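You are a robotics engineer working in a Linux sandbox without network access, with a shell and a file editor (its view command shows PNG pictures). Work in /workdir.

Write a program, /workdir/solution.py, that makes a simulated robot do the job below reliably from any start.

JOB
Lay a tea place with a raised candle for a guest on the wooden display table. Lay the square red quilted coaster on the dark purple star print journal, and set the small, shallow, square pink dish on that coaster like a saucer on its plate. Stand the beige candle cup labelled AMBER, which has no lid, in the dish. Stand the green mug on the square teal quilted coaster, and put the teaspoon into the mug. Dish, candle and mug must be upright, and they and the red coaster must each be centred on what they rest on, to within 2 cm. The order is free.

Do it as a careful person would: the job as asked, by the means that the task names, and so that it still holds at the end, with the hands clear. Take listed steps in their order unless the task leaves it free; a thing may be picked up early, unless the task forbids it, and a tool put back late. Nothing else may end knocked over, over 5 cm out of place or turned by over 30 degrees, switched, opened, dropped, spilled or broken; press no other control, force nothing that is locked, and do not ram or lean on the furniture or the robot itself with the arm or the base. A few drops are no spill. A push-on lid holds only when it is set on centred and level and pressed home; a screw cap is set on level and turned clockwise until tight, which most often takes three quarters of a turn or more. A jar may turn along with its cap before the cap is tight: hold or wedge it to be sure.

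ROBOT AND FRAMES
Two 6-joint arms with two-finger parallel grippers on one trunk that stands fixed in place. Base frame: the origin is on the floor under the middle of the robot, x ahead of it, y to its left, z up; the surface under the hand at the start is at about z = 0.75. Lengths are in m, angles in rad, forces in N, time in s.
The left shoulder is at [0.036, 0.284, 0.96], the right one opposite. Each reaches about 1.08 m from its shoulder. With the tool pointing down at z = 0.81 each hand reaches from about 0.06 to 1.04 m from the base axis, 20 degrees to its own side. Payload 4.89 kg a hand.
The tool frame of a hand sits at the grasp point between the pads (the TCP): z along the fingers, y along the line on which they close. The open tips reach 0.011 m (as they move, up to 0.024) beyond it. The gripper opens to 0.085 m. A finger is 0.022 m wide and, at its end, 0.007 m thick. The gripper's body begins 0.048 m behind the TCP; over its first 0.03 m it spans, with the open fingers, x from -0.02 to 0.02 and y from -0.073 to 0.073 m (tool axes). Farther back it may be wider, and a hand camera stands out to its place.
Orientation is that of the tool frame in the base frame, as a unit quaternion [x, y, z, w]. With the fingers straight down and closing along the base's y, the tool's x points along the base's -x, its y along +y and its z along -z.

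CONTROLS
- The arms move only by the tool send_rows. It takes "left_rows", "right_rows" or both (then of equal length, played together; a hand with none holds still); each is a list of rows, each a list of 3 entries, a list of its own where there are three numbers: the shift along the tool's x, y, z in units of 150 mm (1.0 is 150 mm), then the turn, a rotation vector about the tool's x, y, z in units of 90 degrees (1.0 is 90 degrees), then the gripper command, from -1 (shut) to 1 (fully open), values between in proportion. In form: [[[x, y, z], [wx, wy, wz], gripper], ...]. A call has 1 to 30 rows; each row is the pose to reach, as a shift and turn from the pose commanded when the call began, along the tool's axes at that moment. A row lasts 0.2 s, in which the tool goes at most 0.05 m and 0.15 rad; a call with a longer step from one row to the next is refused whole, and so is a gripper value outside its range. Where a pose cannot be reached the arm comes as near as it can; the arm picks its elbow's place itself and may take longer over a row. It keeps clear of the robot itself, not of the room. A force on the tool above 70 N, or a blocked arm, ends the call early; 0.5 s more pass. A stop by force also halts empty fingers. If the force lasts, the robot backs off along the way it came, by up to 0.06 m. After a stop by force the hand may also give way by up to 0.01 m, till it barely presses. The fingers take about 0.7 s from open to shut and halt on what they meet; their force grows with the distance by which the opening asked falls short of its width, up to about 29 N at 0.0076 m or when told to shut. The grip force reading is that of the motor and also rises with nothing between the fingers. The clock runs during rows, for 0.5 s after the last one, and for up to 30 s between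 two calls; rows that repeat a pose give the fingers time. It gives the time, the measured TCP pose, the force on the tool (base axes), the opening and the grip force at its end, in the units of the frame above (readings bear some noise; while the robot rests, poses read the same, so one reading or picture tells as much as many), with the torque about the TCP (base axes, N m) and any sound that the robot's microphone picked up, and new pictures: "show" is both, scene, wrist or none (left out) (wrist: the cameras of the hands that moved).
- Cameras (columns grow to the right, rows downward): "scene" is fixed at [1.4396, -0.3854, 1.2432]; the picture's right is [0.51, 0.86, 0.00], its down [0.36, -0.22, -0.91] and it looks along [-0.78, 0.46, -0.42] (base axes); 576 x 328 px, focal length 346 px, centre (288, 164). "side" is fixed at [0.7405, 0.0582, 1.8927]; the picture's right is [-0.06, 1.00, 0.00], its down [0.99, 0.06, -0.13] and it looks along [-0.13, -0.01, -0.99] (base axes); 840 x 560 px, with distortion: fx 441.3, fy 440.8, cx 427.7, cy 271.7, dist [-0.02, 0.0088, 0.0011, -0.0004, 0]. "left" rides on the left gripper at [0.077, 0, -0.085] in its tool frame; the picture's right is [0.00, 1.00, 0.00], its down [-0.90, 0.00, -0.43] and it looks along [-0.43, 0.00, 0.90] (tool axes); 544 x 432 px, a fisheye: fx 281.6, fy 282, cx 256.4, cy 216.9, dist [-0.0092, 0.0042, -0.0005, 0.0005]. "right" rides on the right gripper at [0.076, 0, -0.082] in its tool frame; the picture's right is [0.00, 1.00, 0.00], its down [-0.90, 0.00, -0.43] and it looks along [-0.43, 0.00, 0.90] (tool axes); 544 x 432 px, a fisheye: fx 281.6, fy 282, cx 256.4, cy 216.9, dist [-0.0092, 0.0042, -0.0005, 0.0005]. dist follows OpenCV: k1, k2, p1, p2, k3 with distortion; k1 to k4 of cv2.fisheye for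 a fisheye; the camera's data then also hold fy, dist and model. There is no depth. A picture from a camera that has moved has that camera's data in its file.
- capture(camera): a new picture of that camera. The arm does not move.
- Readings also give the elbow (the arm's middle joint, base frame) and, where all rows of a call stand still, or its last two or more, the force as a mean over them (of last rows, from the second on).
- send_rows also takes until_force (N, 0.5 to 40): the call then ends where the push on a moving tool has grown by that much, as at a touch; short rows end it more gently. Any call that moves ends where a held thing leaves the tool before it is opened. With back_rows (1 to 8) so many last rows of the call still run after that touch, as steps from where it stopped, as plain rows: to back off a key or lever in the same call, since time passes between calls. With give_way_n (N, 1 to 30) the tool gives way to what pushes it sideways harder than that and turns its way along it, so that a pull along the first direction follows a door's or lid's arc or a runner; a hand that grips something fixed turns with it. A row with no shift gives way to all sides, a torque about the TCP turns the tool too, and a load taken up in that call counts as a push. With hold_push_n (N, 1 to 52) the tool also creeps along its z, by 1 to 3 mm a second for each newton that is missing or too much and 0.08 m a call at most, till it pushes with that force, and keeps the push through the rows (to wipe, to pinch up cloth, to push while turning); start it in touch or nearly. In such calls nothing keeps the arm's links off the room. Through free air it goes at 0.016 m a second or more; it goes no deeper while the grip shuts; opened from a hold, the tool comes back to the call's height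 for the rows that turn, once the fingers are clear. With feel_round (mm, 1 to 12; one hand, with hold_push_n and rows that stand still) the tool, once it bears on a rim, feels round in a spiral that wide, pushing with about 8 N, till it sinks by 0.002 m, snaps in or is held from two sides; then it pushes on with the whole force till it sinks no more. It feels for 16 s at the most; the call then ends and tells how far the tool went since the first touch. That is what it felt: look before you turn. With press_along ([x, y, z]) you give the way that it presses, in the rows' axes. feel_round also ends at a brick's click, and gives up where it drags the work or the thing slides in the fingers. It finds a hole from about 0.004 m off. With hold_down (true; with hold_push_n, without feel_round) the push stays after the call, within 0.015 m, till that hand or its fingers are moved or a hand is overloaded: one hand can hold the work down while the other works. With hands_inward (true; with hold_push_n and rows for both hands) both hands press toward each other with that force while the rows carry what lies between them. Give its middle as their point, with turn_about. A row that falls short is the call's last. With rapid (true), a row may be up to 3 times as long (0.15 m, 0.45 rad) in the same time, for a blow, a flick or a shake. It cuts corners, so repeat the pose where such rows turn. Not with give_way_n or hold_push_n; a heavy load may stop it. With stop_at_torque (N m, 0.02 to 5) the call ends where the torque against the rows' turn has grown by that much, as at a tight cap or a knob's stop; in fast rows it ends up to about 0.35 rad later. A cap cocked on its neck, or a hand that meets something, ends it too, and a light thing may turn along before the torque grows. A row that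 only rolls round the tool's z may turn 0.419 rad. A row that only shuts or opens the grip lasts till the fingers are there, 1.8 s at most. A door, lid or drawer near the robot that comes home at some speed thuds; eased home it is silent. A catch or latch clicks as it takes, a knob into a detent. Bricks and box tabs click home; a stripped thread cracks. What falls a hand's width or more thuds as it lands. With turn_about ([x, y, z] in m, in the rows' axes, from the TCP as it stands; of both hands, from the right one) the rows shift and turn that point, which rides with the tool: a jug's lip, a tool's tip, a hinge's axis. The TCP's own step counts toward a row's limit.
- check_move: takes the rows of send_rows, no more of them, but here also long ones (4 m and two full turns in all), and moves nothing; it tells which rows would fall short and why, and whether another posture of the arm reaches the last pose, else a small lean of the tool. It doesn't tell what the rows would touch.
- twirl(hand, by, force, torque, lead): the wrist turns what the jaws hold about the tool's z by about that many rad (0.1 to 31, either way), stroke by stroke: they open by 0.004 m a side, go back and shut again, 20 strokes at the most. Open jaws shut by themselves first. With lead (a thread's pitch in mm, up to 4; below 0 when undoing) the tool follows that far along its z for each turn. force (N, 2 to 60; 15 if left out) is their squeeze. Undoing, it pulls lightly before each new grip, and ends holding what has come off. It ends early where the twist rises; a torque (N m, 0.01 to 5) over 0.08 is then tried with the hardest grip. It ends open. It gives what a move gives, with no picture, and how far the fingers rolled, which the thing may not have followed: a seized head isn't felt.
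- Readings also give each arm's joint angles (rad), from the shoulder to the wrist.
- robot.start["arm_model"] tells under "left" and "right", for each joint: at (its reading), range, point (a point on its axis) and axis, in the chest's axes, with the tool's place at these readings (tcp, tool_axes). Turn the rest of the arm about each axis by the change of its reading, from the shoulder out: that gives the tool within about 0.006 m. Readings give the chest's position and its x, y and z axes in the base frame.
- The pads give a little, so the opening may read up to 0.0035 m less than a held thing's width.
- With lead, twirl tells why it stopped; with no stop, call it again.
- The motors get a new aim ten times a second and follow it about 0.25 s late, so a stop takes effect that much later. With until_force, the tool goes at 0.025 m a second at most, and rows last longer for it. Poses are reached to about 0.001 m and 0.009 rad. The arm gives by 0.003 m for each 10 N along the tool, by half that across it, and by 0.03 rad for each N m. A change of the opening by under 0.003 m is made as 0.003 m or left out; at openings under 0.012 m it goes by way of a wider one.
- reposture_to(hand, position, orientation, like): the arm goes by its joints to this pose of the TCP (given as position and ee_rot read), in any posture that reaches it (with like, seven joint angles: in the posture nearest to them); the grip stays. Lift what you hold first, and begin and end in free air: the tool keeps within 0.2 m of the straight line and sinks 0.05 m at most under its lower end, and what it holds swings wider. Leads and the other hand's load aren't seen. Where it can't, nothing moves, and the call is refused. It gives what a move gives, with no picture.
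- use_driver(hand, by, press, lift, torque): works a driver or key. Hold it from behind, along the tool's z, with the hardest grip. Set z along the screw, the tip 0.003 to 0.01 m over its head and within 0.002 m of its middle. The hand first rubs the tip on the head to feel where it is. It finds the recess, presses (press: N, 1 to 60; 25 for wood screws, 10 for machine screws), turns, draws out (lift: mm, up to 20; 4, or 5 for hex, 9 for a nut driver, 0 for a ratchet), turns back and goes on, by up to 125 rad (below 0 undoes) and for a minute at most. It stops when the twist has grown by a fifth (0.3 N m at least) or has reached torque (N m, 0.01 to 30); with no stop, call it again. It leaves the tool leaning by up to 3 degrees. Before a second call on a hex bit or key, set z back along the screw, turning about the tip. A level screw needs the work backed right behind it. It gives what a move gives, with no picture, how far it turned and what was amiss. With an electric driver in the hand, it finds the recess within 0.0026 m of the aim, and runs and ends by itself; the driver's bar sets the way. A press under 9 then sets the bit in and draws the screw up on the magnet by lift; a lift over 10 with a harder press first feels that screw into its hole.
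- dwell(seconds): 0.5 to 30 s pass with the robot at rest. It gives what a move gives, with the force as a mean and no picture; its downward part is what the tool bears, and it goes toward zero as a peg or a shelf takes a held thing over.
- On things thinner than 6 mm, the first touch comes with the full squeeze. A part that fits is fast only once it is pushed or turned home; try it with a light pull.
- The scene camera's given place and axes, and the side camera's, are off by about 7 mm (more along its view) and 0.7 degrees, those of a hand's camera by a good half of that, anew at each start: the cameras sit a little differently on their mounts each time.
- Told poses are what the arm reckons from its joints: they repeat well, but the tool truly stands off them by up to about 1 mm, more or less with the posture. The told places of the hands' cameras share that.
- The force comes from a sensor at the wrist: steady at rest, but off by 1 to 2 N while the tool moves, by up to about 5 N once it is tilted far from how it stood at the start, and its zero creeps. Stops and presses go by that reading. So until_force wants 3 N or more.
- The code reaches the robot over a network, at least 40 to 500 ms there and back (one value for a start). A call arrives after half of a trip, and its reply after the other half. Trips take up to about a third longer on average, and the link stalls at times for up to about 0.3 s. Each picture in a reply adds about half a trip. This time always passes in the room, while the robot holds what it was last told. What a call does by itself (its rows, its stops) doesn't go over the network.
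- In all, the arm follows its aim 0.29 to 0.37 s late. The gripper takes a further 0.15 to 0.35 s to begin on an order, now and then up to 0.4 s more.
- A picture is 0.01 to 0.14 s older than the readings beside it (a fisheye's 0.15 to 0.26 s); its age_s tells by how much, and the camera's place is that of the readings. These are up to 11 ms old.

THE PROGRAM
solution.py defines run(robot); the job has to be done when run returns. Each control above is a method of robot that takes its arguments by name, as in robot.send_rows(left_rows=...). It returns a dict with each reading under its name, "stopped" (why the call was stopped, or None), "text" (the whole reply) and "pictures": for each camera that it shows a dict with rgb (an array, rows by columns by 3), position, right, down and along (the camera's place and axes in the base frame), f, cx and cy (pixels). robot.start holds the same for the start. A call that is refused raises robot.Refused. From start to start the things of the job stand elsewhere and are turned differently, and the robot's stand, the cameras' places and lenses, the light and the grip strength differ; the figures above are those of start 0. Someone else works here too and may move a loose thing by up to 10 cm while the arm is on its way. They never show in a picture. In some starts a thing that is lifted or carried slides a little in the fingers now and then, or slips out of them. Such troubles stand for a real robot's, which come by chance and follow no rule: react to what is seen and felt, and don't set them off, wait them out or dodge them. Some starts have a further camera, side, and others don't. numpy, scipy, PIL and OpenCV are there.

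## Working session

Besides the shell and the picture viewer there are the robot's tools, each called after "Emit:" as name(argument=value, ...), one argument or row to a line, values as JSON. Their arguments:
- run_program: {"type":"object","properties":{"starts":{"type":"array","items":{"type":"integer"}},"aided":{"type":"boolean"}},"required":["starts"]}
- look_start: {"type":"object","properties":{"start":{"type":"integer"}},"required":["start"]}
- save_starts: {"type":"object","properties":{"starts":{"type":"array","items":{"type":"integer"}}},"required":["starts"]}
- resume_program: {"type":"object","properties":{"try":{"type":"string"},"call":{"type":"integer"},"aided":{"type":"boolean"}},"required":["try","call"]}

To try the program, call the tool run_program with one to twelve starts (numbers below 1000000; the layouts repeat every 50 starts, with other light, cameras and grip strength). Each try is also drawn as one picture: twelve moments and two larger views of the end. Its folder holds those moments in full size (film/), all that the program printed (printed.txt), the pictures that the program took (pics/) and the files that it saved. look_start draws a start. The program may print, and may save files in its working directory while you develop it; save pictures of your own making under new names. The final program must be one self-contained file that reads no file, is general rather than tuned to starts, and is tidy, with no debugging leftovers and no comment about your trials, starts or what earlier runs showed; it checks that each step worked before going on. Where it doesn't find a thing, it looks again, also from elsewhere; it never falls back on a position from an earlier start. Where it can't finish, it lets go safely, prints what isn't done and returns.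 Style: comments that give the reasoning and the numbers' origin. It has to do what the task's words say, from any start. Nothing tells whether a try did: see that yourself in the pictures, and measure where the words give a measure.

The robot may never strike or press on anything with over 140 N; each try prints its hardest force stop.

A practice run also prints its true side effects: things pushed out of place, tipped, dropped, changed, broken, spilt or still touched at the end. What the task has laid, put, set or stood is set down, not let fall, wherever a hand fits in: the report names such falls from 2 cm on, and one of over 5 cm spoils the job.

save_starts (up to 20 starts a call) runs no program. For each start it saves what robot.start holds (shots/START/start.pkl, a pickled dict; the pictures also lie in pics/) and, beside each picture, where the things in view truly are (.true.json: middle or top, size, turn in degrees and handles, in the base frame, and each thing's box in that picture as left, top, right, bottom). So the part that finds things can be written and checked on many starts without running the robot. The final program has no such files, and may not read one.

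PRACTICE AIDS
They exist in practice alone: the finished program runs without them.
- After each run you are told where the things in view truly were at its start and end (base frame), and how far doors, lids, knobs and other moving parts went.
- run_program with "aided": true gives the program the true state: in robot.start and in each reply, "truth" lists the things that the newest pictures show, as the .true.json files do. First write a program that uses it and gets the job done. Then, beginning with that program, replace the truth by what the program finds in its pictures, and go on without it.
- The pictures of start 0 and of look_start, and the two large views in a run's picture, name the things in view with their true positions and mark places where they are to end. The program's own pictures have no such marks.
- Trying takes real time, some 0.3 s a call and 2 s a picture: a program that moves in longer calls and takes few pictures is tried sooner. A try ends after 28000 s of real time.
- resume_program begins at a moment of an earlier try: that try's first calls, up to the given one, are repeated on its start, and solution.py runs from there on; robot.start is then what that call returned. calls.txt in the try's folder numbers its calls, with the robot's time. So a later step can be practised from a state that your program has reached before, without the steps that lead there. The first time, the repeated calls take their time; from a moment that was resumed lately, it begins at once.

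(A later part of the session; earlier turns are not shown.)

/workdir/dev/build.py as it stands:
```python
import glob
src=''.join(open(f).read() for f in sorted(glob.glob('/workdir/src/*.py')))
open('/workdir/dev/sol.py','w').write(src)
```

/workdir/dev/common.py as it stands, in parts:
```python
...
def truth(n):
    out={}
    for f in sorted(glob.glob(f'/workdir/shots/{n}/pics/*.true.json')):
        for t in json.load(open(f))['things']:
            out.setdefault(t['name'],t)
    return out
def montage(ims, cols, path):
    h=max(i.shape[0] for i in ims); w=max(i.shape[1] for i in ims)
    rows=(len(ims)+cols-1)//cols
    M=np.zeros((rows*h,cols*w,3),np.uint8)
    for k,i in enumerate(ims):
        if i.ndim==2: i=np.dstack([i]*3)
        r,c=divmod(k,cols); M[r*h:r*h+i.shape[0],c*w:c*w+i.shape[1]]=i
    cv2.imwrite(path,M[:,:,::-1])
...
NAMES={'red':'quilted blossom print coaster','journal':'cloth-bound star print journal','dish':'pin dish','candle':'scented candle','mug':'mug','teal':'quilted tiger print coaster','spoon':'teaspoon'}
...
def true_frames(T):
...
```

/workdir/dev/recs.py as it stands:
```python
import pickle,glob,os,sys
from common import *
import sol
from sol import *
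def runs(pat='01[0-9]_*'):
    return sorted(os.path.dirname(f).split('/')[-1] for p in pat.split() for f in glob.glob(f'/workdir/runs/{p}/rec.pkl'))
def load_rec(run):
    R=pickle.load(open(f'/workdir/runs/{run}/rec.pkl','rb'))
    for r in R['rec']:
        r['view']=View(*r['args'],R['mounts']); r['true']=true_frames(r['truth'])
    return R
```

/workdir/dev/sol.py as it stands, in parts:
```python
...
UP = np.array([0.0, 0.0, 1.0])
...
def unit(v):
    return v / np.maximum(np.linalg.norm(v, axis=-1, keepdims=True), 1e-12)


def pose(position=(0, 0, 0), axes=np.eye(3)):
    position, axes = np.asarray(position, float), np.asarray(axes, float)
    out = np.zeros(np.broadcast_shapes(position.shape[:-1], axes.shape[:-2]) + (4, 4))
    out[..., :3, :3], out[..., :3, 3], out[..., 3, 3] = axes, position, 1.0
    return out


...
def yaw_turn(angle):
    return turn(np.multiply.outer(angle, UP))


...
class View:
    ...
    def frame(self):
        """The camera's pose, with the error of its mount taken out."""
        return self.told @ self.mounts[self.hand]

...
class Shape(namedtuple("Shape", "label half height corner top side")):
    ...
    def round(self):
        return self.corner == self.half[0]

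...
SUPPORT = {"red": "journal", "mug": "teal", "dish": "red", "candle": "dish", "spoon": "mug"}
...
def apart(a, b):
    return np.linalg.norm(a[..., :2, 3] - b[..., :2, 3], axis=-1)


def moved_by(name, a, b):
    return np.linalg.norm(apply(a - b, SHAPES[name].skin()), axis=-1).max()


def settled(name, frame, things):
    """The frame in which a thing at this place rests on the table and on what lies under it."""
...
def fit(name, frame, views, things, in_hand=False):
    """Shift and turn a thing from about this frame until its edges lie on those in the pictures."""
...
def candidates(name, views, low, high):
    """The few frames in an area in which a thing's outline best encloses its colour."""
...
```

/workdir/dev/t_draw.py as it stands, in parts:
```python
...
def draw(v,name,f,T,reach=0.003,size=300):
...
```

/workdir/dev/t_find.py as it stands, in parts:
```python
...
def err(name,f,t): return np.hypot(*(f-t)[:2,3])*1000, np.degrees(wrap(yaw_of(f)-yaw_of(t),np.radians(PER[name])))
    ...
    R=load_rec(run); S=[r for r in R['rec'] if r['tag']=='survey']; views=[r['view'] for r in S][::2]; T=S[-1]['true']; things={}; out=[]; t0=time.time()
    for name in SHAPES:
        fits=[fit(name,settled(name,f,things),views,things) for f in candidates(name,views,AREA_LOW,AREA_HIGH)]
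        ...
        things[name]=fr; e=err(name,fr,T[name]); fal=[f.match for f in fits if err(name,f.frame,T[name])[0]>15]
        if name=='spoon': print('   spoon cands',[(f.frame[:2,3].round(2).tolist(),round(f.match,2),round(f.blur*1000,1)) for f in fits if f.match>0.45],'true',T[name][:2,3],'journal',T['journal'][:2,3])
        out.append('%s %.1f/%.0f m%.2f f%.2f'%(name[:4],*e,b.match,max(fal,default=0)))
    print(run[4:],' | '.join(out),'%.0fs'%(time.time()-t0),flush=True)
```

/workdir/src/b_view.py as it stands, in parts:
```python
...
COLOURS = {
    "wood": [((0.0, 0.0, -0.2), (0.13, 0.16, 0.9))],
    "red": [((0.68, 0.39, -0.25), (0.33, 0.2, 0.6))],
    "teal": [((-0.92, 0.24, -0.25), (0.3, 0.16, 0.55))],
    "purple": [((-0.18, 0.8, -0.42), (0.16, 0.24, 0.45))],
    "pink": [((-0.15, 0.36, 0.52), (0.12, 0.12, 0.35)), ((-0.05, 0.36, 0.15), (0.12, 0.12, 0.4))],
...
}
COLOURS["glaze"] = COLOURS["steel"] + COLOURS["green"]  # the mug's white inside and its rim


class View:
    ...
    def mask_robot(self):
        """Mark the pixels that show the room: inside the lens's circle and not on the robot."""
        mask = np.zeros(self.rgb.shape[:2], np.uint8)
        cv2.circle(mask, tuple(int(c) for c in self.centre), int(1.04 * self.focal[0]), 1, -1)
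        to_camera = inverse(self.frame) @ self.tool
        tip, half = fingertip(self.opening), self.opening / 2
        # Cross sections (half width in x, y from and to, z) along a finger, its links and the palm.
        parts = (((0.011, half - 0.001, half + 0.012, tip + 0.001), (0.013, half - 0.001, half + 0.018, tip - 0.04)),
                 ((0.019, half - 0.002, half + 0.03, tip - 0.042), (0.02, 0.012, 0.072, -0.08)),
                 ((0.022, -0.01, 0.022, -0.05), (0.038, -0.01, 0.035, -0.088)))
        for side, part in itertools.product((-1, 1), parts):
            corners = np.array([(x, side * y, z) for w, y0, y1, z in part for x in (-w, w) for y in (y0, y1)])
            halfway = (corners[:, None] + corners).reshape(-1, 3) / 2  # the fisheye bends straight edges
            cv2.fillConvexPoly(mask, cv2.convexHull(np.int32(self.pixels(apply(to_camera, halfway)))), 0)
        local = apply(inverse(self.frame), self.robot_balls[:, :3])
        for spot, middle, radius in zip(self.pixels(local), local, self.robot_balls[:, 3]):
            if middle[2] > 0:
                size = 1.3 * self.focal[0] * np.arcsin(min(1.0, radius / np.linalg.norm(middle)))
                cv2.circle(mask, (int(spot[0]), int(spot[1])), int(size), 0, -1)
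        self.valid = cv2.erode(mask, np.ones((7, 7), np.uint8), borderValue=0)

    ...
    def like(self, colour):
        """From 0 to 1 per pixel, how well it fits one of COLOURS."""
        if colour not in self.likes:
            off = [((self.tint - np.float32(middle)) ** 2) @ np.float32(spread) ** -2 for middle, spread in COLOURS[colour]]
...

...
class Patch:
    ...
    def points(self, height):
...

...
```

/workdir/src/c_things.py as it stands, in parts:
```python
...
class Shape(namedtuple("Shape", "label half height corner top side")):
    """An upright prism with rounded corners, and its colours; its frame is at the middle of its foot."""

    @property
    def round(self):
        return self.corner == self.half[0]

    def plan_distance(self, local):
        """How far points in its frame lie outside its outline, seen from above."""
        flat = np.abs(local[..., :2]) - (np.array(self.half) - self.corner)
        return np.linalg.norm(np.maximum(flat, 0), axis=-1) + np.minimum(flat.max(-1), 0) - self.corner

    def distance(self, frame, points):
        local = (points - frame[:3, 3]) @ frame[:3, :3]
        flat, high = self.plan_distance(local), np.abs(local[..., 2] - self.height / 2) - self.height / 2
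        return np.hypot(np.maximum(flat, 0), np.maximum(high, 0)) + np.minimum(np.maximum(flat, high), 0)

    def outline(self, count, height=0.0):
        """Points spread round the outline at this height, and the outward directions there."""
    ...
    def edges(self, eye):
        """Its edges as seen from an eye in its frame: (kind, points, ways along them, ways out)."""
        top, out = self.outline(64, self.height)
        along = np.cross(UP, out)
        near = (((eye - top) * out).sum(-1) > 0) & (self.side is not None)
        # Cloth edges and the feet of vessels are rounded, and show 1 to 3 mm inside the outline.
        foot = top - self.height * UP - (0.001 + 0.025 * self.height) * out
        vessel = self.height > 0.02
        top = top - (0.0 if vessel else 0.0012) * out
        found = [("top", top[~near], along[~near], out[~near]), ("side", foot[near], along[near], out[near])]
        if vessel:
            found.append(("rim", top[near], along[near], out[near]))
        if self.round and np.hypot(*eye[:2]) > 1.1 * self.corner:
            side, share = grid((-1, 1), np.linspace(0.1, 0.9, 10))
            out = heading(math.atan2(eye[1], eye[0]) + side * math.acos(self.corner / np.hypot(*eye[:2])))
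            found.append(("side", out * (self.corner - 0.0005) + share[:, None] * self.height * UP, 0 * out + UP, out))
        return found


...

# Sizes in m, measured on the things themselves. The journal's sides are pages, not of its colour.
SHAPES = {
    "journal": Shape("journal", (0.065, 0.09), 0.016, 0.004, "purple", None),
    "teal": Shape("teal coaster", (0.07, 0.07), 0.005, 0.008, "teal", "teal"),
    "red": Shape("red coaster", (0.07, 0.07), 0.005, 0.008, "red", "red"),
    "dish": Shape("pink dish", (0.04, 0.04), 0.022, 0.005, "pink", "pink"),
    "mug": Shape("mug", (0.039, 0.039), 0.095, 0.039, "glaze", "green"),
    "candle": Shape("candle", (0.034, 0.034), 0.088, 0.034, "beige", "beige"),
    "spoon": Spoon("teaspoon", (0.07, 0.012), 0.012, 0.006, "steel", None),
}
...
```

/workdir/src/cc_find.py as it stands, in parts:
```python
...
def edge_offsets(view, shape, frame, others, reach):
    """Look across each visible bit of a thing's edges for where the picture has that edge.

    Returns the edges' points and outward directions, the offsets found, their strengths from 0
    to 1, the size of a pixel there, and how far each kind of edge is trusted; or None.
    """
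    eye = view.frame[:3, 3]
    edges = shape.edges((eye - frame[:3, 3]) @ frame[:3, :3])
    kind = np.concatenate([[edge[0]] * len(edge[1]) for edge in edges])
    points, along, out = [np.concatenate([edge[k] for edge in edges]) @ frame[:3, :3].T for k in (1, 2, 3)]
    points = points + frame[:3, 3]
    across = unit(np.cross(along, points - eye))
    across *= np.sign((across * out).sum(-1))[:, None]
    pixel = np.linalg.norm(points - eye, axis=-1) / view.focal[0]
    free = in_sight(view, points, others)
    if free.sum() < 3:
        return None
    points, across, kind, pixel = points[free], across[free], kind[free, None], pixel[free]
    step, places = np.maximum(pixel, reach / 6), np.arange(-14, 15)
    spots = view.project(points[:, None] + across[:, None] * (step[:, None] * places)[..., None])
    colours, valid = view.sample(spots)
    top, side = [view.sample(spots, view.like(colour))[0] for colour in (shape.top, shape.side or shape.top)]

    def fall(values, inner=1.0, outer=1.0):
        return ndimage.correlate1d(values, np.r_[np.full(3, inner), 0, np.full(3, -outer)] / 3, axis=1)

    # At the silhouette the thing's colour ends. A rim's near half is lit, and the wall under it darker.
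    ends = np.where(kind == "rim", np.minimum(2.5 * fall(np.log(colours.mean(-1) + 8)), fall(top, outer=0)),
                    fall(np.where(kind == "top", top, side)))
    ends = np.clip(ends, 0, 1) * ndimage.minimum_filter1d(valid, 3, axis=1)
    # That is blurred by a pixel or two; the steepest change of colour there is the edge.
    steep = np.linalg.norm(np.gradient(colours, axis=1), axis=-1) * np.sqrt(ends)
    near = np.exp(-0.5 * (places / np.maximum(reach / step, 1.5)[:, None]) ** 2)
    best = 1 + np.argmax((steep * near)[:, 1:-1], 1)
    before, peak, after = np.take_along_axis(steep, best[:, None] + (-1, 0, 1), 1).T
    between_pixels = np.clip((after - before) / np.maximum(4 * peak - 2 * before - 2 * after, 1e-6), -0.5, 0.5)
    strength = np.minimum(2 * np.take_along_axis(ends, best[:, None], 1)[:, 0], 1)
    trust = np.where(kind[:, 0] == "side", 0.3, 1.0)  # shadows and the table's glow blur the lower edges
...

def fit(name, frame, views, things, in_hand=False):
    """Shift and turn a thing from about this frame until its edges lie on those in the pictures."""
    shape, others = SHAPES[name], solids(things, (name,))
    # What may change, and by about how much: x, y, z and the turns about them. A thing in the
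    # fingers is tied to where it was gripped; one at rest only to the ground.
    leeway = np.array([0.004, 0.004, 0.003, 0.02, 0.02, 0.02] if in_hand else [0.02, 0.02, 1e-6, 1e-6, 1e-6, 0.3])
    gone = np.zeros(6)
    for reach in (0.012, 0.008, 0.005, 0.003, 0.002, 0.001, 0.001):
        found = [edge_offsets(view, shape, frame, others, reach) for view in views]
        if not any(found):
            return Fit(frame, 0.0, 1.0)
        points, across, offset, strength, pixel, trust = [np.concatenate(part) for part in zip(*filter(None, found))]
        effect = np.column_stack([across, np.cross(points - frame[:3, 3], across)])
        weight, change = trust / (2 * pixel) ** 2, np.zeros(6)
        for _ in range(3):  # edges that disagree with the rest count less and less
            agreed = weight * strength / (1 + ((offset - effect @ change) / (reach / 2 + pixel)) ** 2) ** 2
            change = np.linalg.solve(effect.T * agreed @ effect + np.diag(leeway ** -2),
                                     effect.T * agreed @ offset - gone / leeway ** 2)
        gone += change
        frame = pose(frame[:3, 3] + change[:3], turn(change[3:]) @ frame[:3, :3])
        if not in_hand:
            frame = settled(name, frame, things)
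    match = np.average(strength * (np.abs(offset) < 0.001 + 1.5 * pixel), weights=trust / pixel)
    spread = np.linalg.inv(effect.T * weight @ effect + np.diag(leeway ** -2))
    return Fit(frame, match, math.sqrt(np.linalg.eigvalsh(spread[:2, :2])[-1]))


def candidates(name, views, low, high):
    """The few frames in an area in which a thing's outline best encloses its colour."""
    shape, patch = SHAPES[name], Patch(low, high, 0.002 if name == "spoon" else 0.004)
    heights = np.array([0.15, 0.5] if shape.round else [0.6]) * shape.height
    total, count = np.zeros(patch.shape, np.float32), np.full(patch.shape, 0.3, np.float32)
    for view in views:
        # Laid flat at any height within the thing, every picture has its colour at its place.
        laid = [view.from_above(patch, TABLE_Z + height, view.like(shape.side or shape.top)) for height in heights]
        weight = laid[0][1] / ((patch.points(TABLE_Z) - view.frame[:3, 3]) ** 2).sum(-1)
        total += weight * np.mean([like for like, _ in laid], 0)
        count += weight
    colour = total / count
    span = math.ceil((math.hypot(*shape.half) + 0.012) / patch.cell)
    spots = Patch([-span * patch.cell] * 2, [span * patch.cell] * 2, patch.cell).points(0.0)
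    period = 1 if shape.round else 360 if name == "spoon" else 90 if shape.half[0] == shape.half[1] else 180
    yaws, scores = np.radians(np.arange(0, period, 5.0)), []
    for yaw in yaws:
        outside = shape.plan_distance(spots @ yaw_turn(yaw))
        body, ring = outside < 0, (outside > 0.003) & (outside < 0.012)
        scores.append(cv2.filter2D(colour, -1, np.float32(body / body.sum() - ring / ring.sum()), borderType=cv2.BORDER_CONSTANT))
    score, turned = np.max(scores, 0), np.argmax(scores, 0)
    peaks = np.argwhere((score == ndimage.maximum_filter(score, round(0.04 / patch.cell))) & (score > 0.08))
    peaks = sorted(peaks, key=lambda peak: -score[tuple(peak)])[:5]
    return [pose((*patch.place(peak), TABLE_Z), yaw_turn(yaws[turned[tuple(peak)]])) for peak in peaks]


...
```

```bash
cd /workdir/dev; cat > t_cand.py <<'EOF'
from t_draw import *
from t_find import err
ims=[]
for spec in sys.argv[1:]:
    run,name,which=spec.split(':'); R=load_rec(run); S=[r for r in R['rec'] if r['tag']=='survey']; views=[r['view'] for r in S][::2]; T=S[-1]['true']
    things={k:T[k] for k in itertools.takewhile(lambda k:k!=name,SHAPES)}
    fits=[fit(name,settled(name,f,things),views,things) for f in candidates(name,views,AREA_LOW,AREA_HIGH)]
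    print(spec,[(f.frame[:2,3].round(2).tolist(),round(float(f.match),2)) for f in fits],T[name][:2,3])
    f=T[name] if which=='t' else max([f for f in fits if err(name,f.frame,T[name])[0]>15],key=lambda f:f.match).frame
    vs=[v for v in views if v.at(f[None,:3,3]+0.01*UP,v.valid)[1][0]]; vs.sort(key=lambda v:np.linalg.norm(v.frame[:3,3]-f[:3,3]))
    row=[draw(v,name,f,things,0.002,250) for v in vs[:6]]; ims+=row+[row[0]*0]*(6-len(row))
montage(ims,6,'../view/a.png')
EOF
python3 t_cand.py 010_start12:dish:f 010_start12:dish:t 010_start12:candle:t 010_start27:spoon:f
```

```text
010_start12:dish:f [([0.94, -0.57], 0.68), ([0.86, -0.05], 0.67), ([0.66, -0.22], 0.34), ([0.23, -0.31], 0.26), ([0.44, 0.18], 0.16)] [ 0.857 -0.051]
010_start12:dish:t [([0.94, -0.57], 0.68), ([0.86, -0.05], 0.67), ([0.66, -0.22], 0.34), ([0.23, -0.31], 0.26), ([0.44, 0.18], 0.16)] [ 0.857 -0.051]
010_start12:candle:t [([0.2, 0.63], 0.11), ([0.33, 0.63], 0.23), ([0.22, -0.32], 0.04), ([1.07, 0.14], 0.55), ([1.14, -0.12], 0.27)] [1.064 0.143]
010_start27:spoon:f [([0.44, -0.23], 0.74), ([0.81, -0.39], 0.62), ([0.42, 0.07], 0.29), ([0.43, -0.02], 0.29), ([0.83, -0.4], 0.51)] [ 0.437 -0.231]
```

View /workdir/view/a.png

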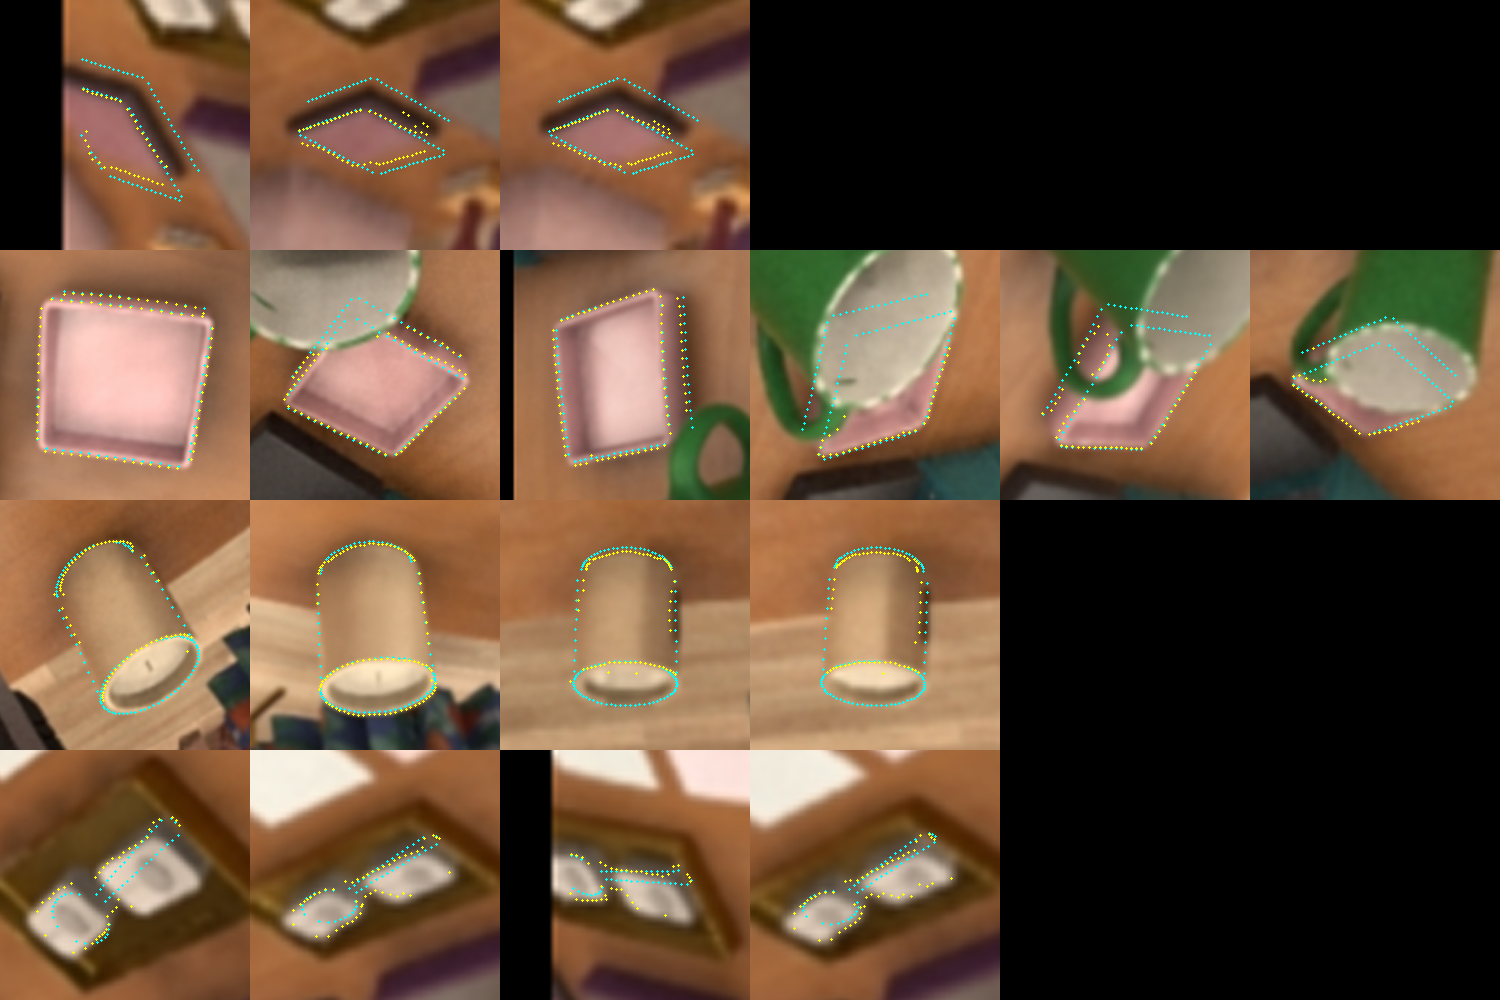

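```bash
cd /workdir; python3 - <<'EOF'
p='src/cc_find.py'; s=open(p).read()
old=s[s.index("    # At the silhouette the thing's colour ends."):s.index("    ends = np.clip(ends, 0, 1)")]
new='''    # At the silhouette the thing's colour ends. A rim is lit, so it also shows as a step into
    # shade: against the vessel's own wall, or against a floor of much the same colour.
    ends = fall(np.where(kind == "side", side, top)) * (kind != "rim")
    if shape.vessel:
        shade = np.minimum(2.5 * fall(np.log(colours.mean(-1) + 8)), fall(top, outer=0))
        ends = np.maximum(ends, shade * (kind != "side"))
'''
s=s.replace(old,new).replace("(np.abs(offset) < 0.001 + 1.5 * pixel)","(np.abs(offset) < 0.002 + 0.3 * pixel)")
open(p,'w').write(s)
p='src/c_things.py'; s=open(p).read()
s=s.replace('''        vessel = self.height > 0.02
''','').replace("if vessel","if self.vessel").replace('''    def plan_distance(self, local):
        """How far''','''    @property
    def vessel(self):
        return self.height > 0.02

    def plan_distance(self, local):
        """How far''')
open(p,'w').write(s)
s=open('dev/t_find.py').read()
s=s.replace("for name in SHAPES:","for name in ('mug','candle','dish','journal','teal','red','spoon'):").replace("if name=='spoon': print(","if 0: print(").replace("m%.2f f%.2f'%(name[:4],*e,b.match,","m%.2f b%.1f f%.2f'%(name[:3],*e,b.match,b.blur*1000,")
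open('dev/t_find.py','w').write(s)
EOF
cd dev; python3 build.py; python3 t_find.py '008* 010*'; python3 - <<'EOF'
from common import *
import collections
P=collections.defaultdict(list)
for n in range(40):
    for k,f in true_frames(truth(n)).items(): P[k].append(f[:3,3])
for k,v in P.items(): v=np.array(v); print(k,len(v),v.min(0).round(3),v.max(0).round(3))
EOF
```

```text
start1 mug 1.5/-0 m0.78 b0.2 f0.00 | can 1.3/-0 m0.87 b0.3 f0.24 | dis 1.3/1 m0.93 b0.2 f0.48 | jou 1.6/-0 m0.86 b0.2 f0.44 | tea 1.0/-0 m0.76 b0.3 f0.24 | red 2.0/0 m0.88 b0.3 f0.23 | spo 7.4/-0 m0.65 b1.0 f0.44 6s
start3 mug 1.5/3 m0.83 b0.2 f0.00 | can 1.2/0 m0.65 b0.4 f0.24 | dis 1.2/0 m0.89 b0.3 f0.47 | jou 1.7/-0 m0.88 b0.2 f0.00 | tea 0.7/-0 m0.79 b0.3 f0.25 | red 1.1/1 m0.89 b0.3 f0.33 | spo 267.5/-177 m0.41 b1.6 f0.41 6s
start0 mug 0.4/-0 m0.78 b0.2 f0.00 | can 2.1/-0 m0.60 b0.6 f0.21 | dis 1.1/1 m0.84 b0.5 f0.48 | jou 0.6/-0 m0.87 b0.2 f0.31 | tea 0.6/-1 m0.76 b0.3 f0.24 | red 0.8/-0 m0.87 b0.3 f0.36 | spo 0.6/1 m0.67 b0.8 f0.40 6s
start12 mug 1.3/3 m0.83 b0.1 f0.21 | can 2.1/0 m0.58 b0.5 f0.24 | dis 1.3/0 m0.86 b0.3 f0.46 | jou 1.8/0 m0.88 b0.2 f0.30 | tea 1.6/-0 m0.77 b0.3 f0.21 | red 1.5/0 m0.87 b0.3 f0.27 | spo 411.9/-102 m0.47 b1.9 f0.47 7s
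start21 mug 0.9/-0 m0.78 b0.2 f0.00 | can 0.8/0 m0.88 b0.2 f0.23 | dis 0.7/0 m0.93 b0.2 f0.50 | jou 1.5/-0 m0.86 b0.2 f0.39 | tea 0.7/-0 m0.79 b0.3 f0.29 | red 1.0/-0 m0.86 b0.3 f0.29 | spo 3.9/-1 m0.64 b1.3 f0.37 8s
start27 mug 0.5/3 m0.84 b0.2 f0.16 | can 1.3/0 m0.59 b0.6 f0.22 | dis 1.1/-0 m0.85 b0.3 f0.47 | jou 0.5/0 m0.88 b0.2 f0.41 | tea 1.7/-0 m0.76 b0.2 f0.27 | red 1.4/-0 m0.86 b0.3 f0.32 | spo 2.3/4 m0.65 b0.8 f0.40 8s
start3 mug 1.4/3 m0.80 b0.1 f0.14 | can 0.9/-0 m0.69 b0.5 f0.22 | dis 1.0/0 m0.88 b0.3 f0.46 | jou 1.9/-0 m0.89 b0.2 f0.00 | tea 0.8/-0 m0.78 b0.3 f0.23 | red 1.2/1 m0.88 b0.3 f0.33 | spo 9.1/1 m0.48 b1.2 f0.44 7s
start36 mug 1.1/3 m0.78 b0.2 f0.00 | can 0.9/-0 m0.84 b0.3 f0.22 | dis 1.3/1 m0.79 b0.4 f0.41 | jou 1.3/0 m0.85 b0.3 f0.00 | tea 1.3/-0 m0.73 b0.3 f0.23 | red 1.7/0 m0.74 b0.4 f0.21 | spo 11.6/-5 m0.82 b7.6 f0.35 7s
red 40 [0.3  0.1  0.75] [0.532 0.297 0.75 ]
journal 40 [0.477 0.078 0.75 ] [0.785 0.271 0.75 ]
dish 40 [ 0.729 -0.103  0.75 ] [1.045 0.072 0.75 ]
candle 40 [0.612 0.067 0.75 ] [1.073 0.233 0.75 ]
mug 40 [ 0.395 -0.202  0.75 ] [0.82 0.08 0.75]
teal 40 [ 0.284 -0.192  0.75 ] [0.54 0.1  0.75]
spoon 40 [ 0.315 -0.368  0.75 ] [ 0.645 -0.126  0.75 ]
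```

```bash
cd /workdir/dev; cat > t_track.py <<'EOF'
from recs import *
from t_find import err
import collections
rng=np.random.default_rng(0); D=collections.defaultdict(list)
def shake(f): return pose(f[:3,3]+np.append(rng.uniform(-.005,.005,2),0),yaw_turn(rng.uniform(-.05,.05))@f[:3,:3])
for run in runs(sys.argv[1]):
    R=load_rec(run)
    for i,r in enumerate(R['rec']):
        if r['tag'] in('survey','final'): continue
        kind,name=r['tag'].split(); v=r['view']; T=dict(r['true']); tilt=r['truth'][NAMES[name]].get('tilt',0)
        if r['truth']['teaspoon'].get('tilt',0)>10: T['spoon']=r['things']['spoon']
        if kind=='look':
            if tilt>7 or T[name][2,3]<0.74: continue
            f=fit(name,settled(name,shake(T[name]),T),[v],T); D['look',name].append((err(name,f.frame,T[name])[0],f.match,f.blur*1000,run[4:]+':%d'%i))
        else:
            T[name]=r['things'][name]
            if name in('mug','dish','candle'):
                f=fit(name,T[name],[v],T,True); t=r['true'][name]
                print(run[4:],'held',name,'true off',((t-T[name])[:3,3]*1000).round(1),'tilt',tilt,'fit off',((f.frame-T[name])[:3,3]*1000).round(1),'moved %.1f m%.2f'%(moved_by(name,f.frame,T[name])*1000,f.match))
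            s=SUPPORT[name]
            if T[s][2,3]<0.74 or r['truth'][NAMES[s]].get('tilt',0)>7: continue
            f=fit(s,settled(s,shake(T[s]),{k:T[k] for k in T if k!=name}),[v],T); D['support',s].append((err(s,f.frame,T[s])[0],f.match,f.blur*1000,run[4:]+':%d'%i))
for k,a in sorted(D.items()):
    e,m,b=np.array([x[:3] for x in a]).T
    print(k,len(a),'err',np.percentile(e,[50,90,100]).round(1),'match',np.percentile(m,[0,10,50]).round(2),'blur',np.percentile(b,[50,100]).round(1),[(x[3],round(float(x[0]),1),round(float(x[1]),2),round(x[2],1)) for x in a if x[0]>3 or x[1]<0.55][:6])
EOF
python3 t_track.py '008* 010*'
```

```text
start1 held mug true off [ 0.1 -0.5 -0.1] tilt 0 fit off [-0.6  0.3  0.3] moved 0.9 m0.67
start1 held dish true off [ 0.5  0.1 -0.6] tilt 0 fit off [-7.1 -0.1 -0.3] moved 7.4 m0.65
start1 held candle true off [ 0.  -0.3 -0.2] tilt 0 fit off [ 4.4 -0.4 -1.5] moved 8.5 m0.52
start0 held mug true off [-0.1  0.9 -0.4] tilt 0 fit off [ 0.1  1.2 -1.8] moved 2.4 m0.72
start0 held dish true off [ 0.5 -0.2 -1. ] tilt 1 fit off [ 0.9 -0.3 -0.5] moved 1.3 m0.99
start0 held dish true off [ 0.5  0.6 -7.3] tilt 1 fit off [-0.2  0.1 -6.3] moved 6.6 m1.00
start12 held mug true off [-0.2 -0.2  0.1] tilt 0 fit off [-1.8 -0.8  0.4] moved 2.3 m0.65
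start12 held dish true off [-0.2 -0.4 -1. ] tilt 0 fit off [-4.8  0.4 -0.4] moved 5.0 m0.70
start21 held mug true off [-0.1 -0.  -0.7] tilt 0 fit off [-1.8 -1.2 -0.9] moved 2.5 m0.78
start21 held dish true off [-0.2 -0.  -0.6] tilt 0 fit off [-1.5  1.  -0.3] moved 2.1 m0.84
start21 held candle true off [-0.1  0.2 -0. ] tilt 0 fit off [-2.2 -0.9  1.3] moved 3.0 m0.69
start27 held mug true off [ 0.7  0.  -0.3] tilt 0 fit off [-0.5 -0.5 -2. ] moved 2.6 m0.63
start27 held dish true off [ 0.7 -0.1 -0.4] tilt 0 fit off [ 1.2 -1.4 -1.2] moved 2.4 m1.00
start27 held dish true off [ 0.8 -0.6 -0.5] tilt 0 fit off [ 1.5 -1.  -0.9] moved 2.3 m1.00
start27 held dish true off [ 0.9 -0.2  0.1] tilt 0 fit off [ 1.8 -1.1 -0.7] moved 2.4 m1.00
start3 held mug true off [  5.9   0.2 -34.4] tilt 11 fit off [ -5.8  -0.7 -12. ] moved 14.9 m0.51
start3 held mug true off [  5.3  -1.2 -35.4] tilt 12 fit off [ -5.3   0.2 -11.8] moved 14.7 m0.56
start3 held mug true off [  6.1  -4.1 -29.9] tilt 9 fit off [ -4.5   1.2 -10.8] moved 13.5 m0.58
start3 held dish true off [  1.2   2.  -15.8] tilt 0 fit off [  0.3   2.1 -15.3] moved 15.8 m0.96
start3 held dish true off [ -0.2   4.  -20.1] tilt 8 fit off [-5.  -9.4 -3.2] moved 12.8 m0.66
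start3 held dish true off [ -1.1   2.3 -15.2] tilt 1 fit off [ -1.5   1.1 -13.8] moved 14.7 m0.78
start3 held dish true off [ 0.6 -0.7 -5.9] tilt 0 fit off [ 1.1  0.2 -6.1] moved 6.3 m1.00
start36 held mug true off [0.3 0.5 0. ] tilt 0 fit off [ 0.4 -1.8 -4.5] moved 5.3 m0.72
start36 held dish true off [-0.5 -1.1 -0.1] tilt 0 fit off [-4.3  8.2 -0.9] moved 9.6 m0.68
start36 held candle true off [-0.2  0.3 -0.1] tilt 0 fit off [-1.  -1.5  0.4] moved 1.9 m0.74
('look', 'candle') 6 err [1.1 1.4 1.5] match [0.84 0.86 0.93] blur [0.2 0.2] []
('look', 'dish') 24 err [0.8 1.9 2.1] match [0.93 0.96 1.  ] blur [0.3 0.3] []
('look', 'mug') 13 err [0.8 2.5 2.6] match [0.64 0.69 0.73] blur [0.2 0.2] []
('look', 'red') 53 err [1.3 2.4 4.8] match [0.68 0.85 0.89] blur [0.8 4.1] [('start27:22', 3.5, 0.85, 0.7), ('start27:27', 3.4, 0.92, 2.2), ('start3:24', 4.8, 0.68, 1.0)]
('look', 'spoon') 8 err [1.1 1.4 1.4] match [0.69 0.76 0.88] blur [0.6 0.7] []
('support', 'dish') 3 err [1.8 2.5 2.6] match [0.87 0.89 0.97] blur [0.3 0.4] []
('support', 'journal') 10 err [2. 3. 3.] match [0.33 0.34 0.68] blur [0.8 0.9] [('start1:23', 3.0, 0.34, 0.8), ('start3:25', 3.0, 0.35, 0.8), ('start12:23', 0.6, 0.43, 0.7), ('start36:31', 2.3, 0.33, 0.9)]
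('support', 'mug') 6 err [4.3 5.7 6.1] match [0. 0. 0.] blur [1000. 1000.] [('start0:40', 2.3, 0.0, 1000.0), ('start12:33', 5.3, 0.0, 1000.0), ('start21:36', 6.1, 0.0, 1000.0), ('start27:42', 4.3, 0.0, 1000.0), ('start36:46', 4.3, 0.57, 0.9)]
('support', 'red') 13 err [1.2 1.8 2.1] match [0.75 0.79 0.86] blur [0.4 0.6] []
('support', 'teal') 8 err [1.3 1.7 2.1] match [0.55 0.55 0.71] blur [0.6 0.6] []
```

```bash
cd /workdir/dev; cat > t_held.py <<'EOF'
from t_draw import *
ims=[]
for spec in sys.argv[1:]:
    run,name,what=spec.split(':'); R=load_rec(run); r=[r for r in R['rec'] if r['tag']=='held '+name][0]
    T=dict(r['true']); T[name]=r['things'][name]
    ims.append(draw(r['view'],what,T[what],T,0.002,380))
montage(ims,4,'../view/a.png')
EOF
python3 t_held.py 008_start1:dish:dish 010_start36:dish:dish 010_start36:mug:mug 008_start1:red:journal 008_start1:candle:candle 010_start21:candle:candle 008_start1:candle:dish 010_start21:candle:dish
```

```text
(no output)
```

View /workdir/view/a.png

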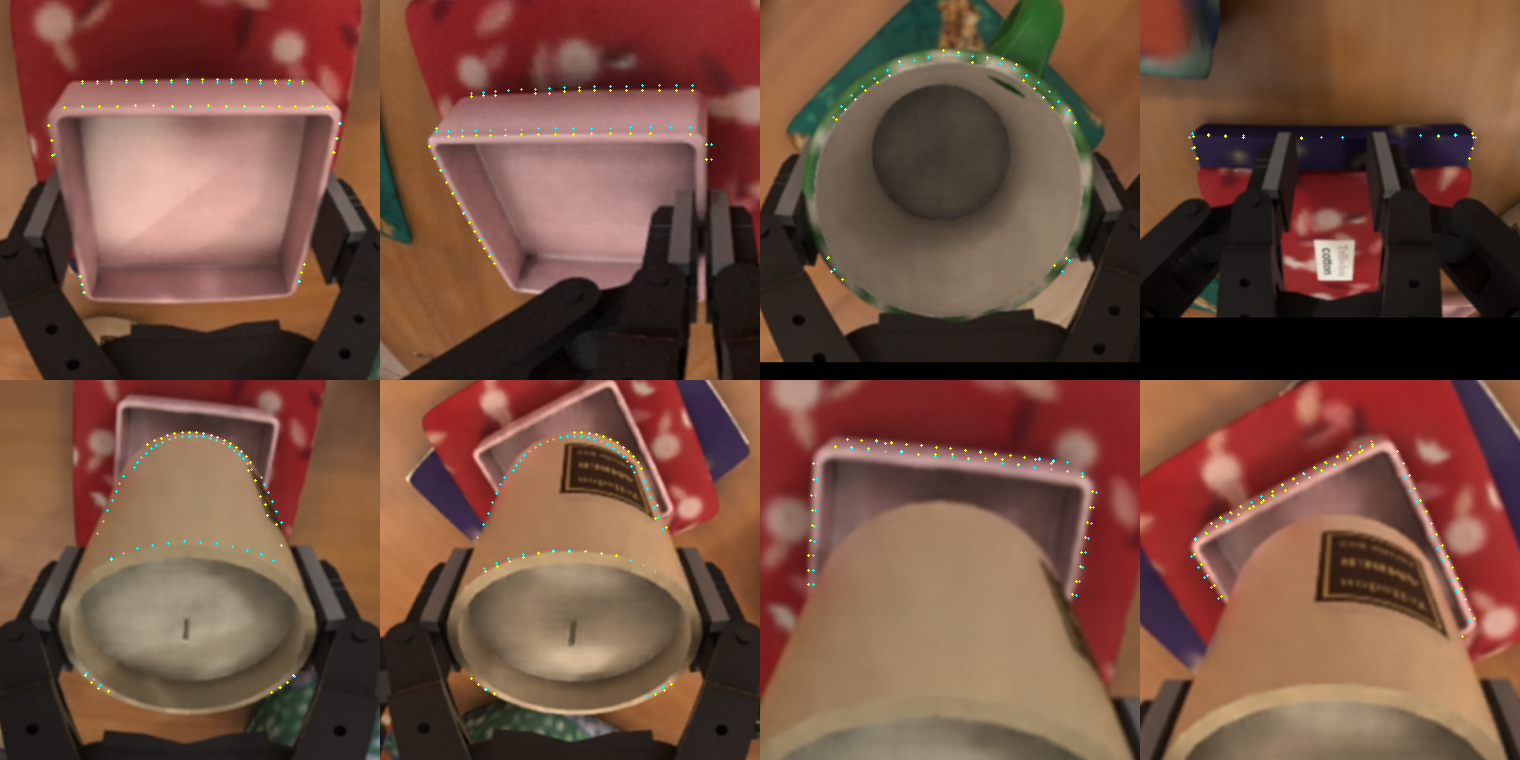

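```bash
cd /workdir/dev; cat > t_mask.py <<'EOF'
from recs import *
ims=[]
for spec in sys.argv[1:]:
    run,tag=spec.split(':'); R=load_rec(run); r=[r for r in R['rec'] if r['tag']==tag.replace('_',' ')][0]; v=r['view']
    im=np.uint8(255*(v.rgb/255)**0.6); cs,_=cv2.findContours(v.valid,cv2.RETR_LIST,cv2.CHAIN_APPROX_NONE); cv2.drawContours(im,cs,-1,(0,255,255),1); ims.append(im[170:])
montage(ims,2,'../view/a.png')
EOF
python3 t_mask.py 008_start1:held_dish 010_start36:held_dish 008_start1:held_candle 010_start21:look_spoon
```

```text
(no output)
```

View /workdir/view/a.png

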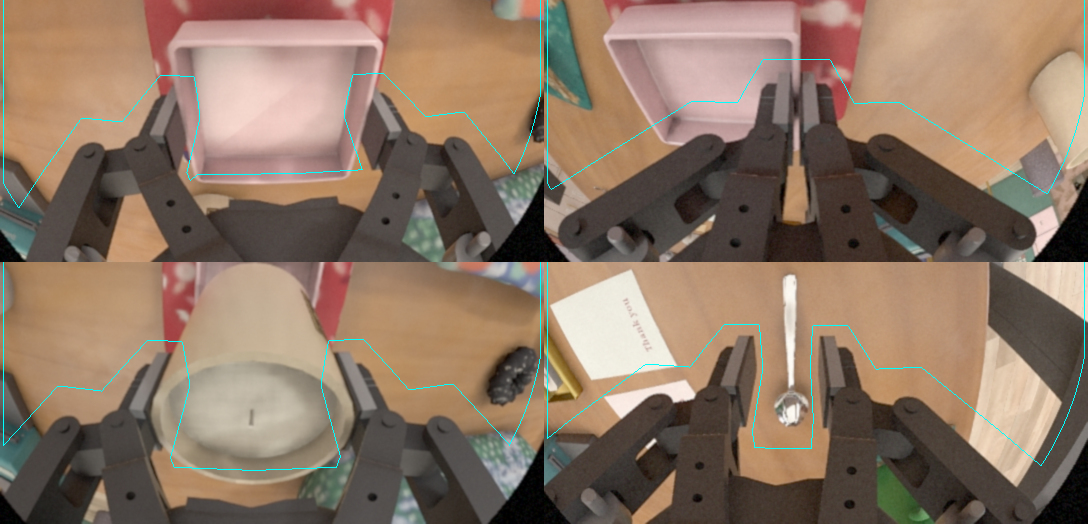

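```bash
cd /workdir; python3 - <<'EOF'
p='src/b_view.py'; s=open(p).read()
old=s[s.index("        parts = (((0.011"):s.index("        for side, part in")]
new='''        parts = (((0.011, half + 0.001, half + 0.01, tip), (0.011, half + 0.001, half + 0.018, tip - 0.04)),
                 ((0.017, half + 0.002, half + 0.028, tip - 0.045), (0.02, 0.014, 0.072, -0.08)),
                 ((0.02, -0.01, 0.022, -0.054), (0.038, -0.01, 0.035, -0.088)))
'''
s=s.replace(old,new).replace("np.ones((7, 7), np.uint8), borderValue=0","np.ones((5, 5), np.uint8), borderValue=0")
s=s.replace('''COLOURS["glaze"] = COLOURS["steel"] + COLOURS["green"]  # the mug's white inside and its rim
''','''COLOURS["glaze"] = COLOURS["steel"] + COLOURS["green"]  # the mug's white inside and its rim
COLOURS["book"] = COLOURS["steel"] + COLOURS["purple"]  # the journal's pages and spine
''')
open(p,'w').write(s)
p='src/c_things.py'; s=open(p).read()
old=s[s.index("        near = (((eye - top)"):s.index("        if self.round and np.hypot")]
new='''        wall = self.height * (unit(eye - top) * out).sum(-1)  # how broad the wall under each point appears
        # Cloth edges and the feet of vessels are rounded, and show 1 to 2 mm inside the outline.
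        foot = top - self.height * UP - (0.001 + 0.014 * self.height) * out
        top = top - (0.0 if self.vessel else 0.0012) * out
        kinds = [("top", top, wall <= 0), ("side", foot, wall > 0)]
        if self.vessel:  # where rim and foot appear close together, only the rim is looked for
            kinds = [("top", top, wall <= 0.002), ("rim", top, wall > 0.002), ("side", foot, wall > 0.007)]
        found = [(kind, points[some], along[some], out[some]) for kind, points, some in kinds]
'''
s=s.replace(old,new).replace('"purple", None','"purple", "book"').replace('"steel", None','"steel", "steel"').replace(" The journal's sides are pages, not of its colour.","")
open(p,'w').write(s)
p='src/cc_find.py'; s=open(p).read()
s=s.replace("(shape.top, shape.side or shape.top)","(shape.top, shape.side)").replace("view.like(shape.side or shape.top)","view.like(shape.side if shape.round else shape.top)")
s=s.replace("def fit(name, frame, views, things, in_hand=False):","def fit(name, frame, views, things, within=0.012, in_hand=False):")
s=s.replace("for reach in (0.012, 0.008, 0.005, 0.003, 0.002, 0.001, 0.001):","for reach in np.maximum(within * 0.6 ** np.arange(4 + round(within / 0.004)), 0.001):")
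s=s.replace("[0.004, 0.004, 0.003, 0.02, 0.02, 0.02]","[0.0007, 0.0007, 0.003, 0.01, 0.01, 0.01]")
s=s.replace("kind = np.concatenate([[edge[0]] * len(edge[1]) for edge in edges])","kind = np.array([edge[0] for edge in edges for _ in edge[1]])")
open(p,'w').write(s)
s=open('dev/t_track.py').read()
s=s.replace("fit(name,T[name],[v],T,True)","fit(name,T[name],[v],T,0.003,True)")
s=s.replace("f=fit(s,settled(s,shake(T[s]),{k:T[k] for k in T if k!=name}),[v],T)","f=fit(s,settled(s,shake(T[s],.3),{k:T[k] for k in T if k!=name}),[v],T,0.003)").replace("def shake(f):","def shake(f,k=1):").replace("rng.uniform(-.005,.005,2)","k*rng.uniform(-.005,.005,2)").replace("rng.uniform(-.05,.05)","k*rng.uniform(-.05,.05)")
open('dev/t_track.py','w').write(s)
EOF
cd dev; python3 build.py; python3 t_track.py '008* 010*' | cut -c1-200; python3 t_find.py '010_start12 010_start0 010_start36'
```

```text
start1 held mug true off [ 0.1 -0.5 -0.1] tilt 0 fit off [-0.  -0.3 -0.8] moved 1.1 m0.75
start1 held dish true off [ 0.5  0.1 -0.6] tilt 0 fit off [-0.2 -0.1  0.1] moved 0.5 m0.85
start1 held candle true off [ 0.  -0.3 -0.2] tilt 0 fit off [-0.1 -0.7  0.9] moved 1.6 m0.62
start0 held mug true off [-0.1  0.9 -0.4] tilt 0 fit off [ 0.2  0.3 -0.1] moved 1.4 m0.75
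start0 held dish true off [ 0.5 -0.2 -1. ] tilt 1 fit off [ 0.7 -0.3 -0.4] moved 1.1 m0.99
start0 held dish true off [ 0.5  0.6 -7.3] tilt 1 fit off [ 0.2  0.  -7. ] moved 7.1 m0.98
start12 held mug true off [-0.2 -0.2  0.1] tilt 0 fit off [-0.7 -0.   0.8] moved 2.4 m0.71
start12 held dish true off [-0.2 -0.4 -1. ] tilt 0 fit off [ 1.   0.4 -0.1] moved 1.3 m0.66
start21 held mug true off [-0.1 -0.  -0.7] tilt 0 fit off [-0.7 -0.  -1. ] moved 2.0 m0.81
start21 held dish true off [-0.2 -0.  -0.6] tilt 0 fit off [-1.4  0.7 -0.1] moved 1.8 m0.86
start21 held candle true off [-0.1  0.2 -0. ] tilt 0 fit off [-0.7  0.3  0.9] moved 1.6 m0.77
start27 held mug true off [ 0.7  0.  -0.3] tilt 0 fit off [-0.2 -0.1  0.6] moved 1.3 m0.65
start27 held dish true off [ 0.7 -0.1 -0.4] tilt 0 fit off [ 1.  -1.2 -0.9] moved 2.1 m0.87
start27 held dish true off [ 0.8 -0.6 -0.5] tilt 0 fit off [ 1.1 -0.9 -0.4] moved 1.8 m0.86
start27 held dish true off [ 0.9 -0.2  0.1] tilt 0 fit off [ 1.2 -0.9  0.2] moved 1.7 m0.87
start3 held mug true off [  5.9   0.2 -34.4] tilt 11 fit off [-0.3  0.2 -0.2] moved 1.1 m0.27
start3 held mug true off [  5.3  -1.2 -35.4] tilt 12 fit off [-0.2  0.1 -0.7] moved 1.4 m0.34
start3 held mug true off [  6.1  -4.1 -29.9] tilt 9 fit off [-0.3  0.2 -2. ] moved 2.6 m0.35
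start3 held dish true off [  1.2   2.  -15.8] tilt 0 fit off [-0.1 -0.1 -0.1] moved 0.2 m0.11
start3 held dish true off [ -0.2   4.  -20.1] tilt 8 fit off [ 0.4  0.3 -7.2] moved 7.6 m0.44
start3 held dish true off [ -1.1   2.3 -15.2] tilt 1 fit off [ 0.   0.1 -0. ] moved 0.2 m0.19
start3 held dish true off [ 0.6 -0.7 -5.9] tilt 0 fit off [ 1.1  0.2 -6.2] moved 6.4 m1.00
start36 held mug true off [0.3 0.5 0. ] tilt 0 fit off [-0.4  0.5  0. ] moved 1.8 m0.67
start36 held dish true off [-0.5 -1.1 -0.1] tilt 0 fit off [ 0.4 -0.7  0.8] moved 1.4 m0.85
start36 held candle true off [-0.2  0.3 -0.1] tilt 0 fit off [-0.2 -0.2  0.2] moved 0.4 m0.76
('look', 'candle') 6 err [1.1 1.4 1.5] match [0.82 0.85 0.94] blur [0.2 0.2] []
('look', 'dish') 24 err [0.8 1.9 2.1] match [0.92 0.98 1.  ] blur [0.3 0.3] []
('look', 'mug') 13 err [0.9 2.4 2.6] match [0.63 0.68 0.73] blur [0.2 0.2] []
('look', 'red') 53 err [1.1 2.4 3.5] match [0.79 0.85 0.89] blur [0.6 2.4] [('start27:22', 3.5, 0.85, 0.7), ('start27:24', 3.0, 0.93, 0.6), ('start3:24', 3.2, 0.88, 0.9)]
('look', 'spoon') 8 err [1.3 1.4 1.4] match [0.69 0.78 0.88] blur [0.6 0.7] []
('support', 'dish') 3 err [1.8 2.5 2.7] match [0.92 0.93 1.  ] blur [0.3 0.4] []
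('support', 'journal') 10 err [1.8 2.2 2.2] match [0.38 0.4  0.54] blur [1.  1.4] [('start1:23', 0.8, 0.4, 1.0), ('start3:24', 2.2, 0.52, 1.0), ('start3:25', 2.1, 0.51, 1.0), ('start12:22', 1.3, 0.45,
('support', 'mug') 6 err [1.4 3.1 3.9] match [0. 0. 0.] blur [1000. 1000.] [('start0:40', 0.7, 0.0, 1000.0), ('start12:33', 1.6, 0.0, 1000.0), ('start27:42', 1.3, 0.0, 1000.0), ('start36:46', 3.9, 0.0
('support', 'red') 13 err [1.2 1.8 1.9] match [0.75 0.8  0.87] blur [0.4 0.6] []
('support', 'teal') 8 err [1.3 1.7 2.1] match [0.56 0.59 0.72] blur [0.6 0.6] []
start0 mug 0.4/0 m0.78 b0.2 f0.00 | can 2.9/0 m0.62 b0.6 f0.23 | dis 1.0/1 m0.84 b0.4 f0.53 | jou 0.6/-0 m0.80 b0.2 f0.30 | tea 0.6/-1 m0.76 b0.3 f0.23 | red 0.8/-0 m0.87 b0.3 f0.35 | spo 1.4/1 m0.69 b0.8 f0.36 8s
start12 mug 1.3/3 m0.82 b0.2 f0.19 | can 2.4/0 m0.56 b0.5 f0.22 | dis 1.3/0 m0.87 b0.3 f0.46 | jou 2.1/-0 m0.88 b0.3 f0.32 | tea 1.6/-0 m0.78 b0.3 f0.21 | red 1.5/0 m0.87 b0.3 f0.27 | spo 411.7/-102 m0.45 b1.8 f0.45 9s
start36 mug 1.2/3 m0.78 b0.2 f0.00 | can 0.9/-0 m0.82 b0.3 f0.24 | dis 1.4/1 m0.78 b0.3 f0.48 | jou 1.2/0 m0.84 b0.4 f0.00 | tea 1.3/-0 m0.73 b0.3 f0.23 | red 1.7/0 m0.73 b0.4 f0.21 | spo 8.5/-12 m0.43 b1.5 f0.35 6s
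```

```bash
cd /workdir/dev; cat > t_dish.py <<'EOF'
from t_draw import *
ims=[]
for run in runs(sys.argv[1]):
    R=load_rec(run)
    for i,r in enumerate(R['rec']):
        if r['tag']!='held candle': continue
        T=dict(r['true']); T['candle']=r['things']['candle']; v=r['view']
        f=fit('dish',settled('dish',T['dish'],T),[v],T,0.003); u=unit((v.frame-T['dish'])[:3,3]*[1,1,0]); d=(f.frame-T['dish'])[:3,3]*1000
        c=fit('candle',T['candle'],[v],T,0.003,True); dc=(c.frame-r['true']['candle'])[:3,3]*1000
        print(run,v.hand,'dish err toward cam %.1f side %.1f z %.1f'%(d@u,np.cross(u,d)[2],d[2]),'candle %.1f %.1f'%(dc@u,np.cross(u,dc)[2]),'cam off %.0f mm, high %.0f'%(apart(v.frame,T['dish'])*1000,(v.frame-T['dish'])[2,3]*1000))
        ims.append(draw(v,'dish',T['dish'],T,0.001,500)[:330])
montage(ims[:6],3,'../view/a.png')
EOF
python3 t_dish.py '008* 010*'
```

```text
008_start1 left dish err toward cam 0.6 side 1.2 z 0.0 candle 0.2 0.3 cam off 74 mm, high 191
010_start21 left dish err toward cam 1.0 side -1.6 z 0.0 candle 0.3 -0.4 cam off 78 mm, high 191
010_start36 left dish err toward cam 1.0 side -0.2 z 0.0 candle 0.4 0.2 cam off 106 mm, high 150
```

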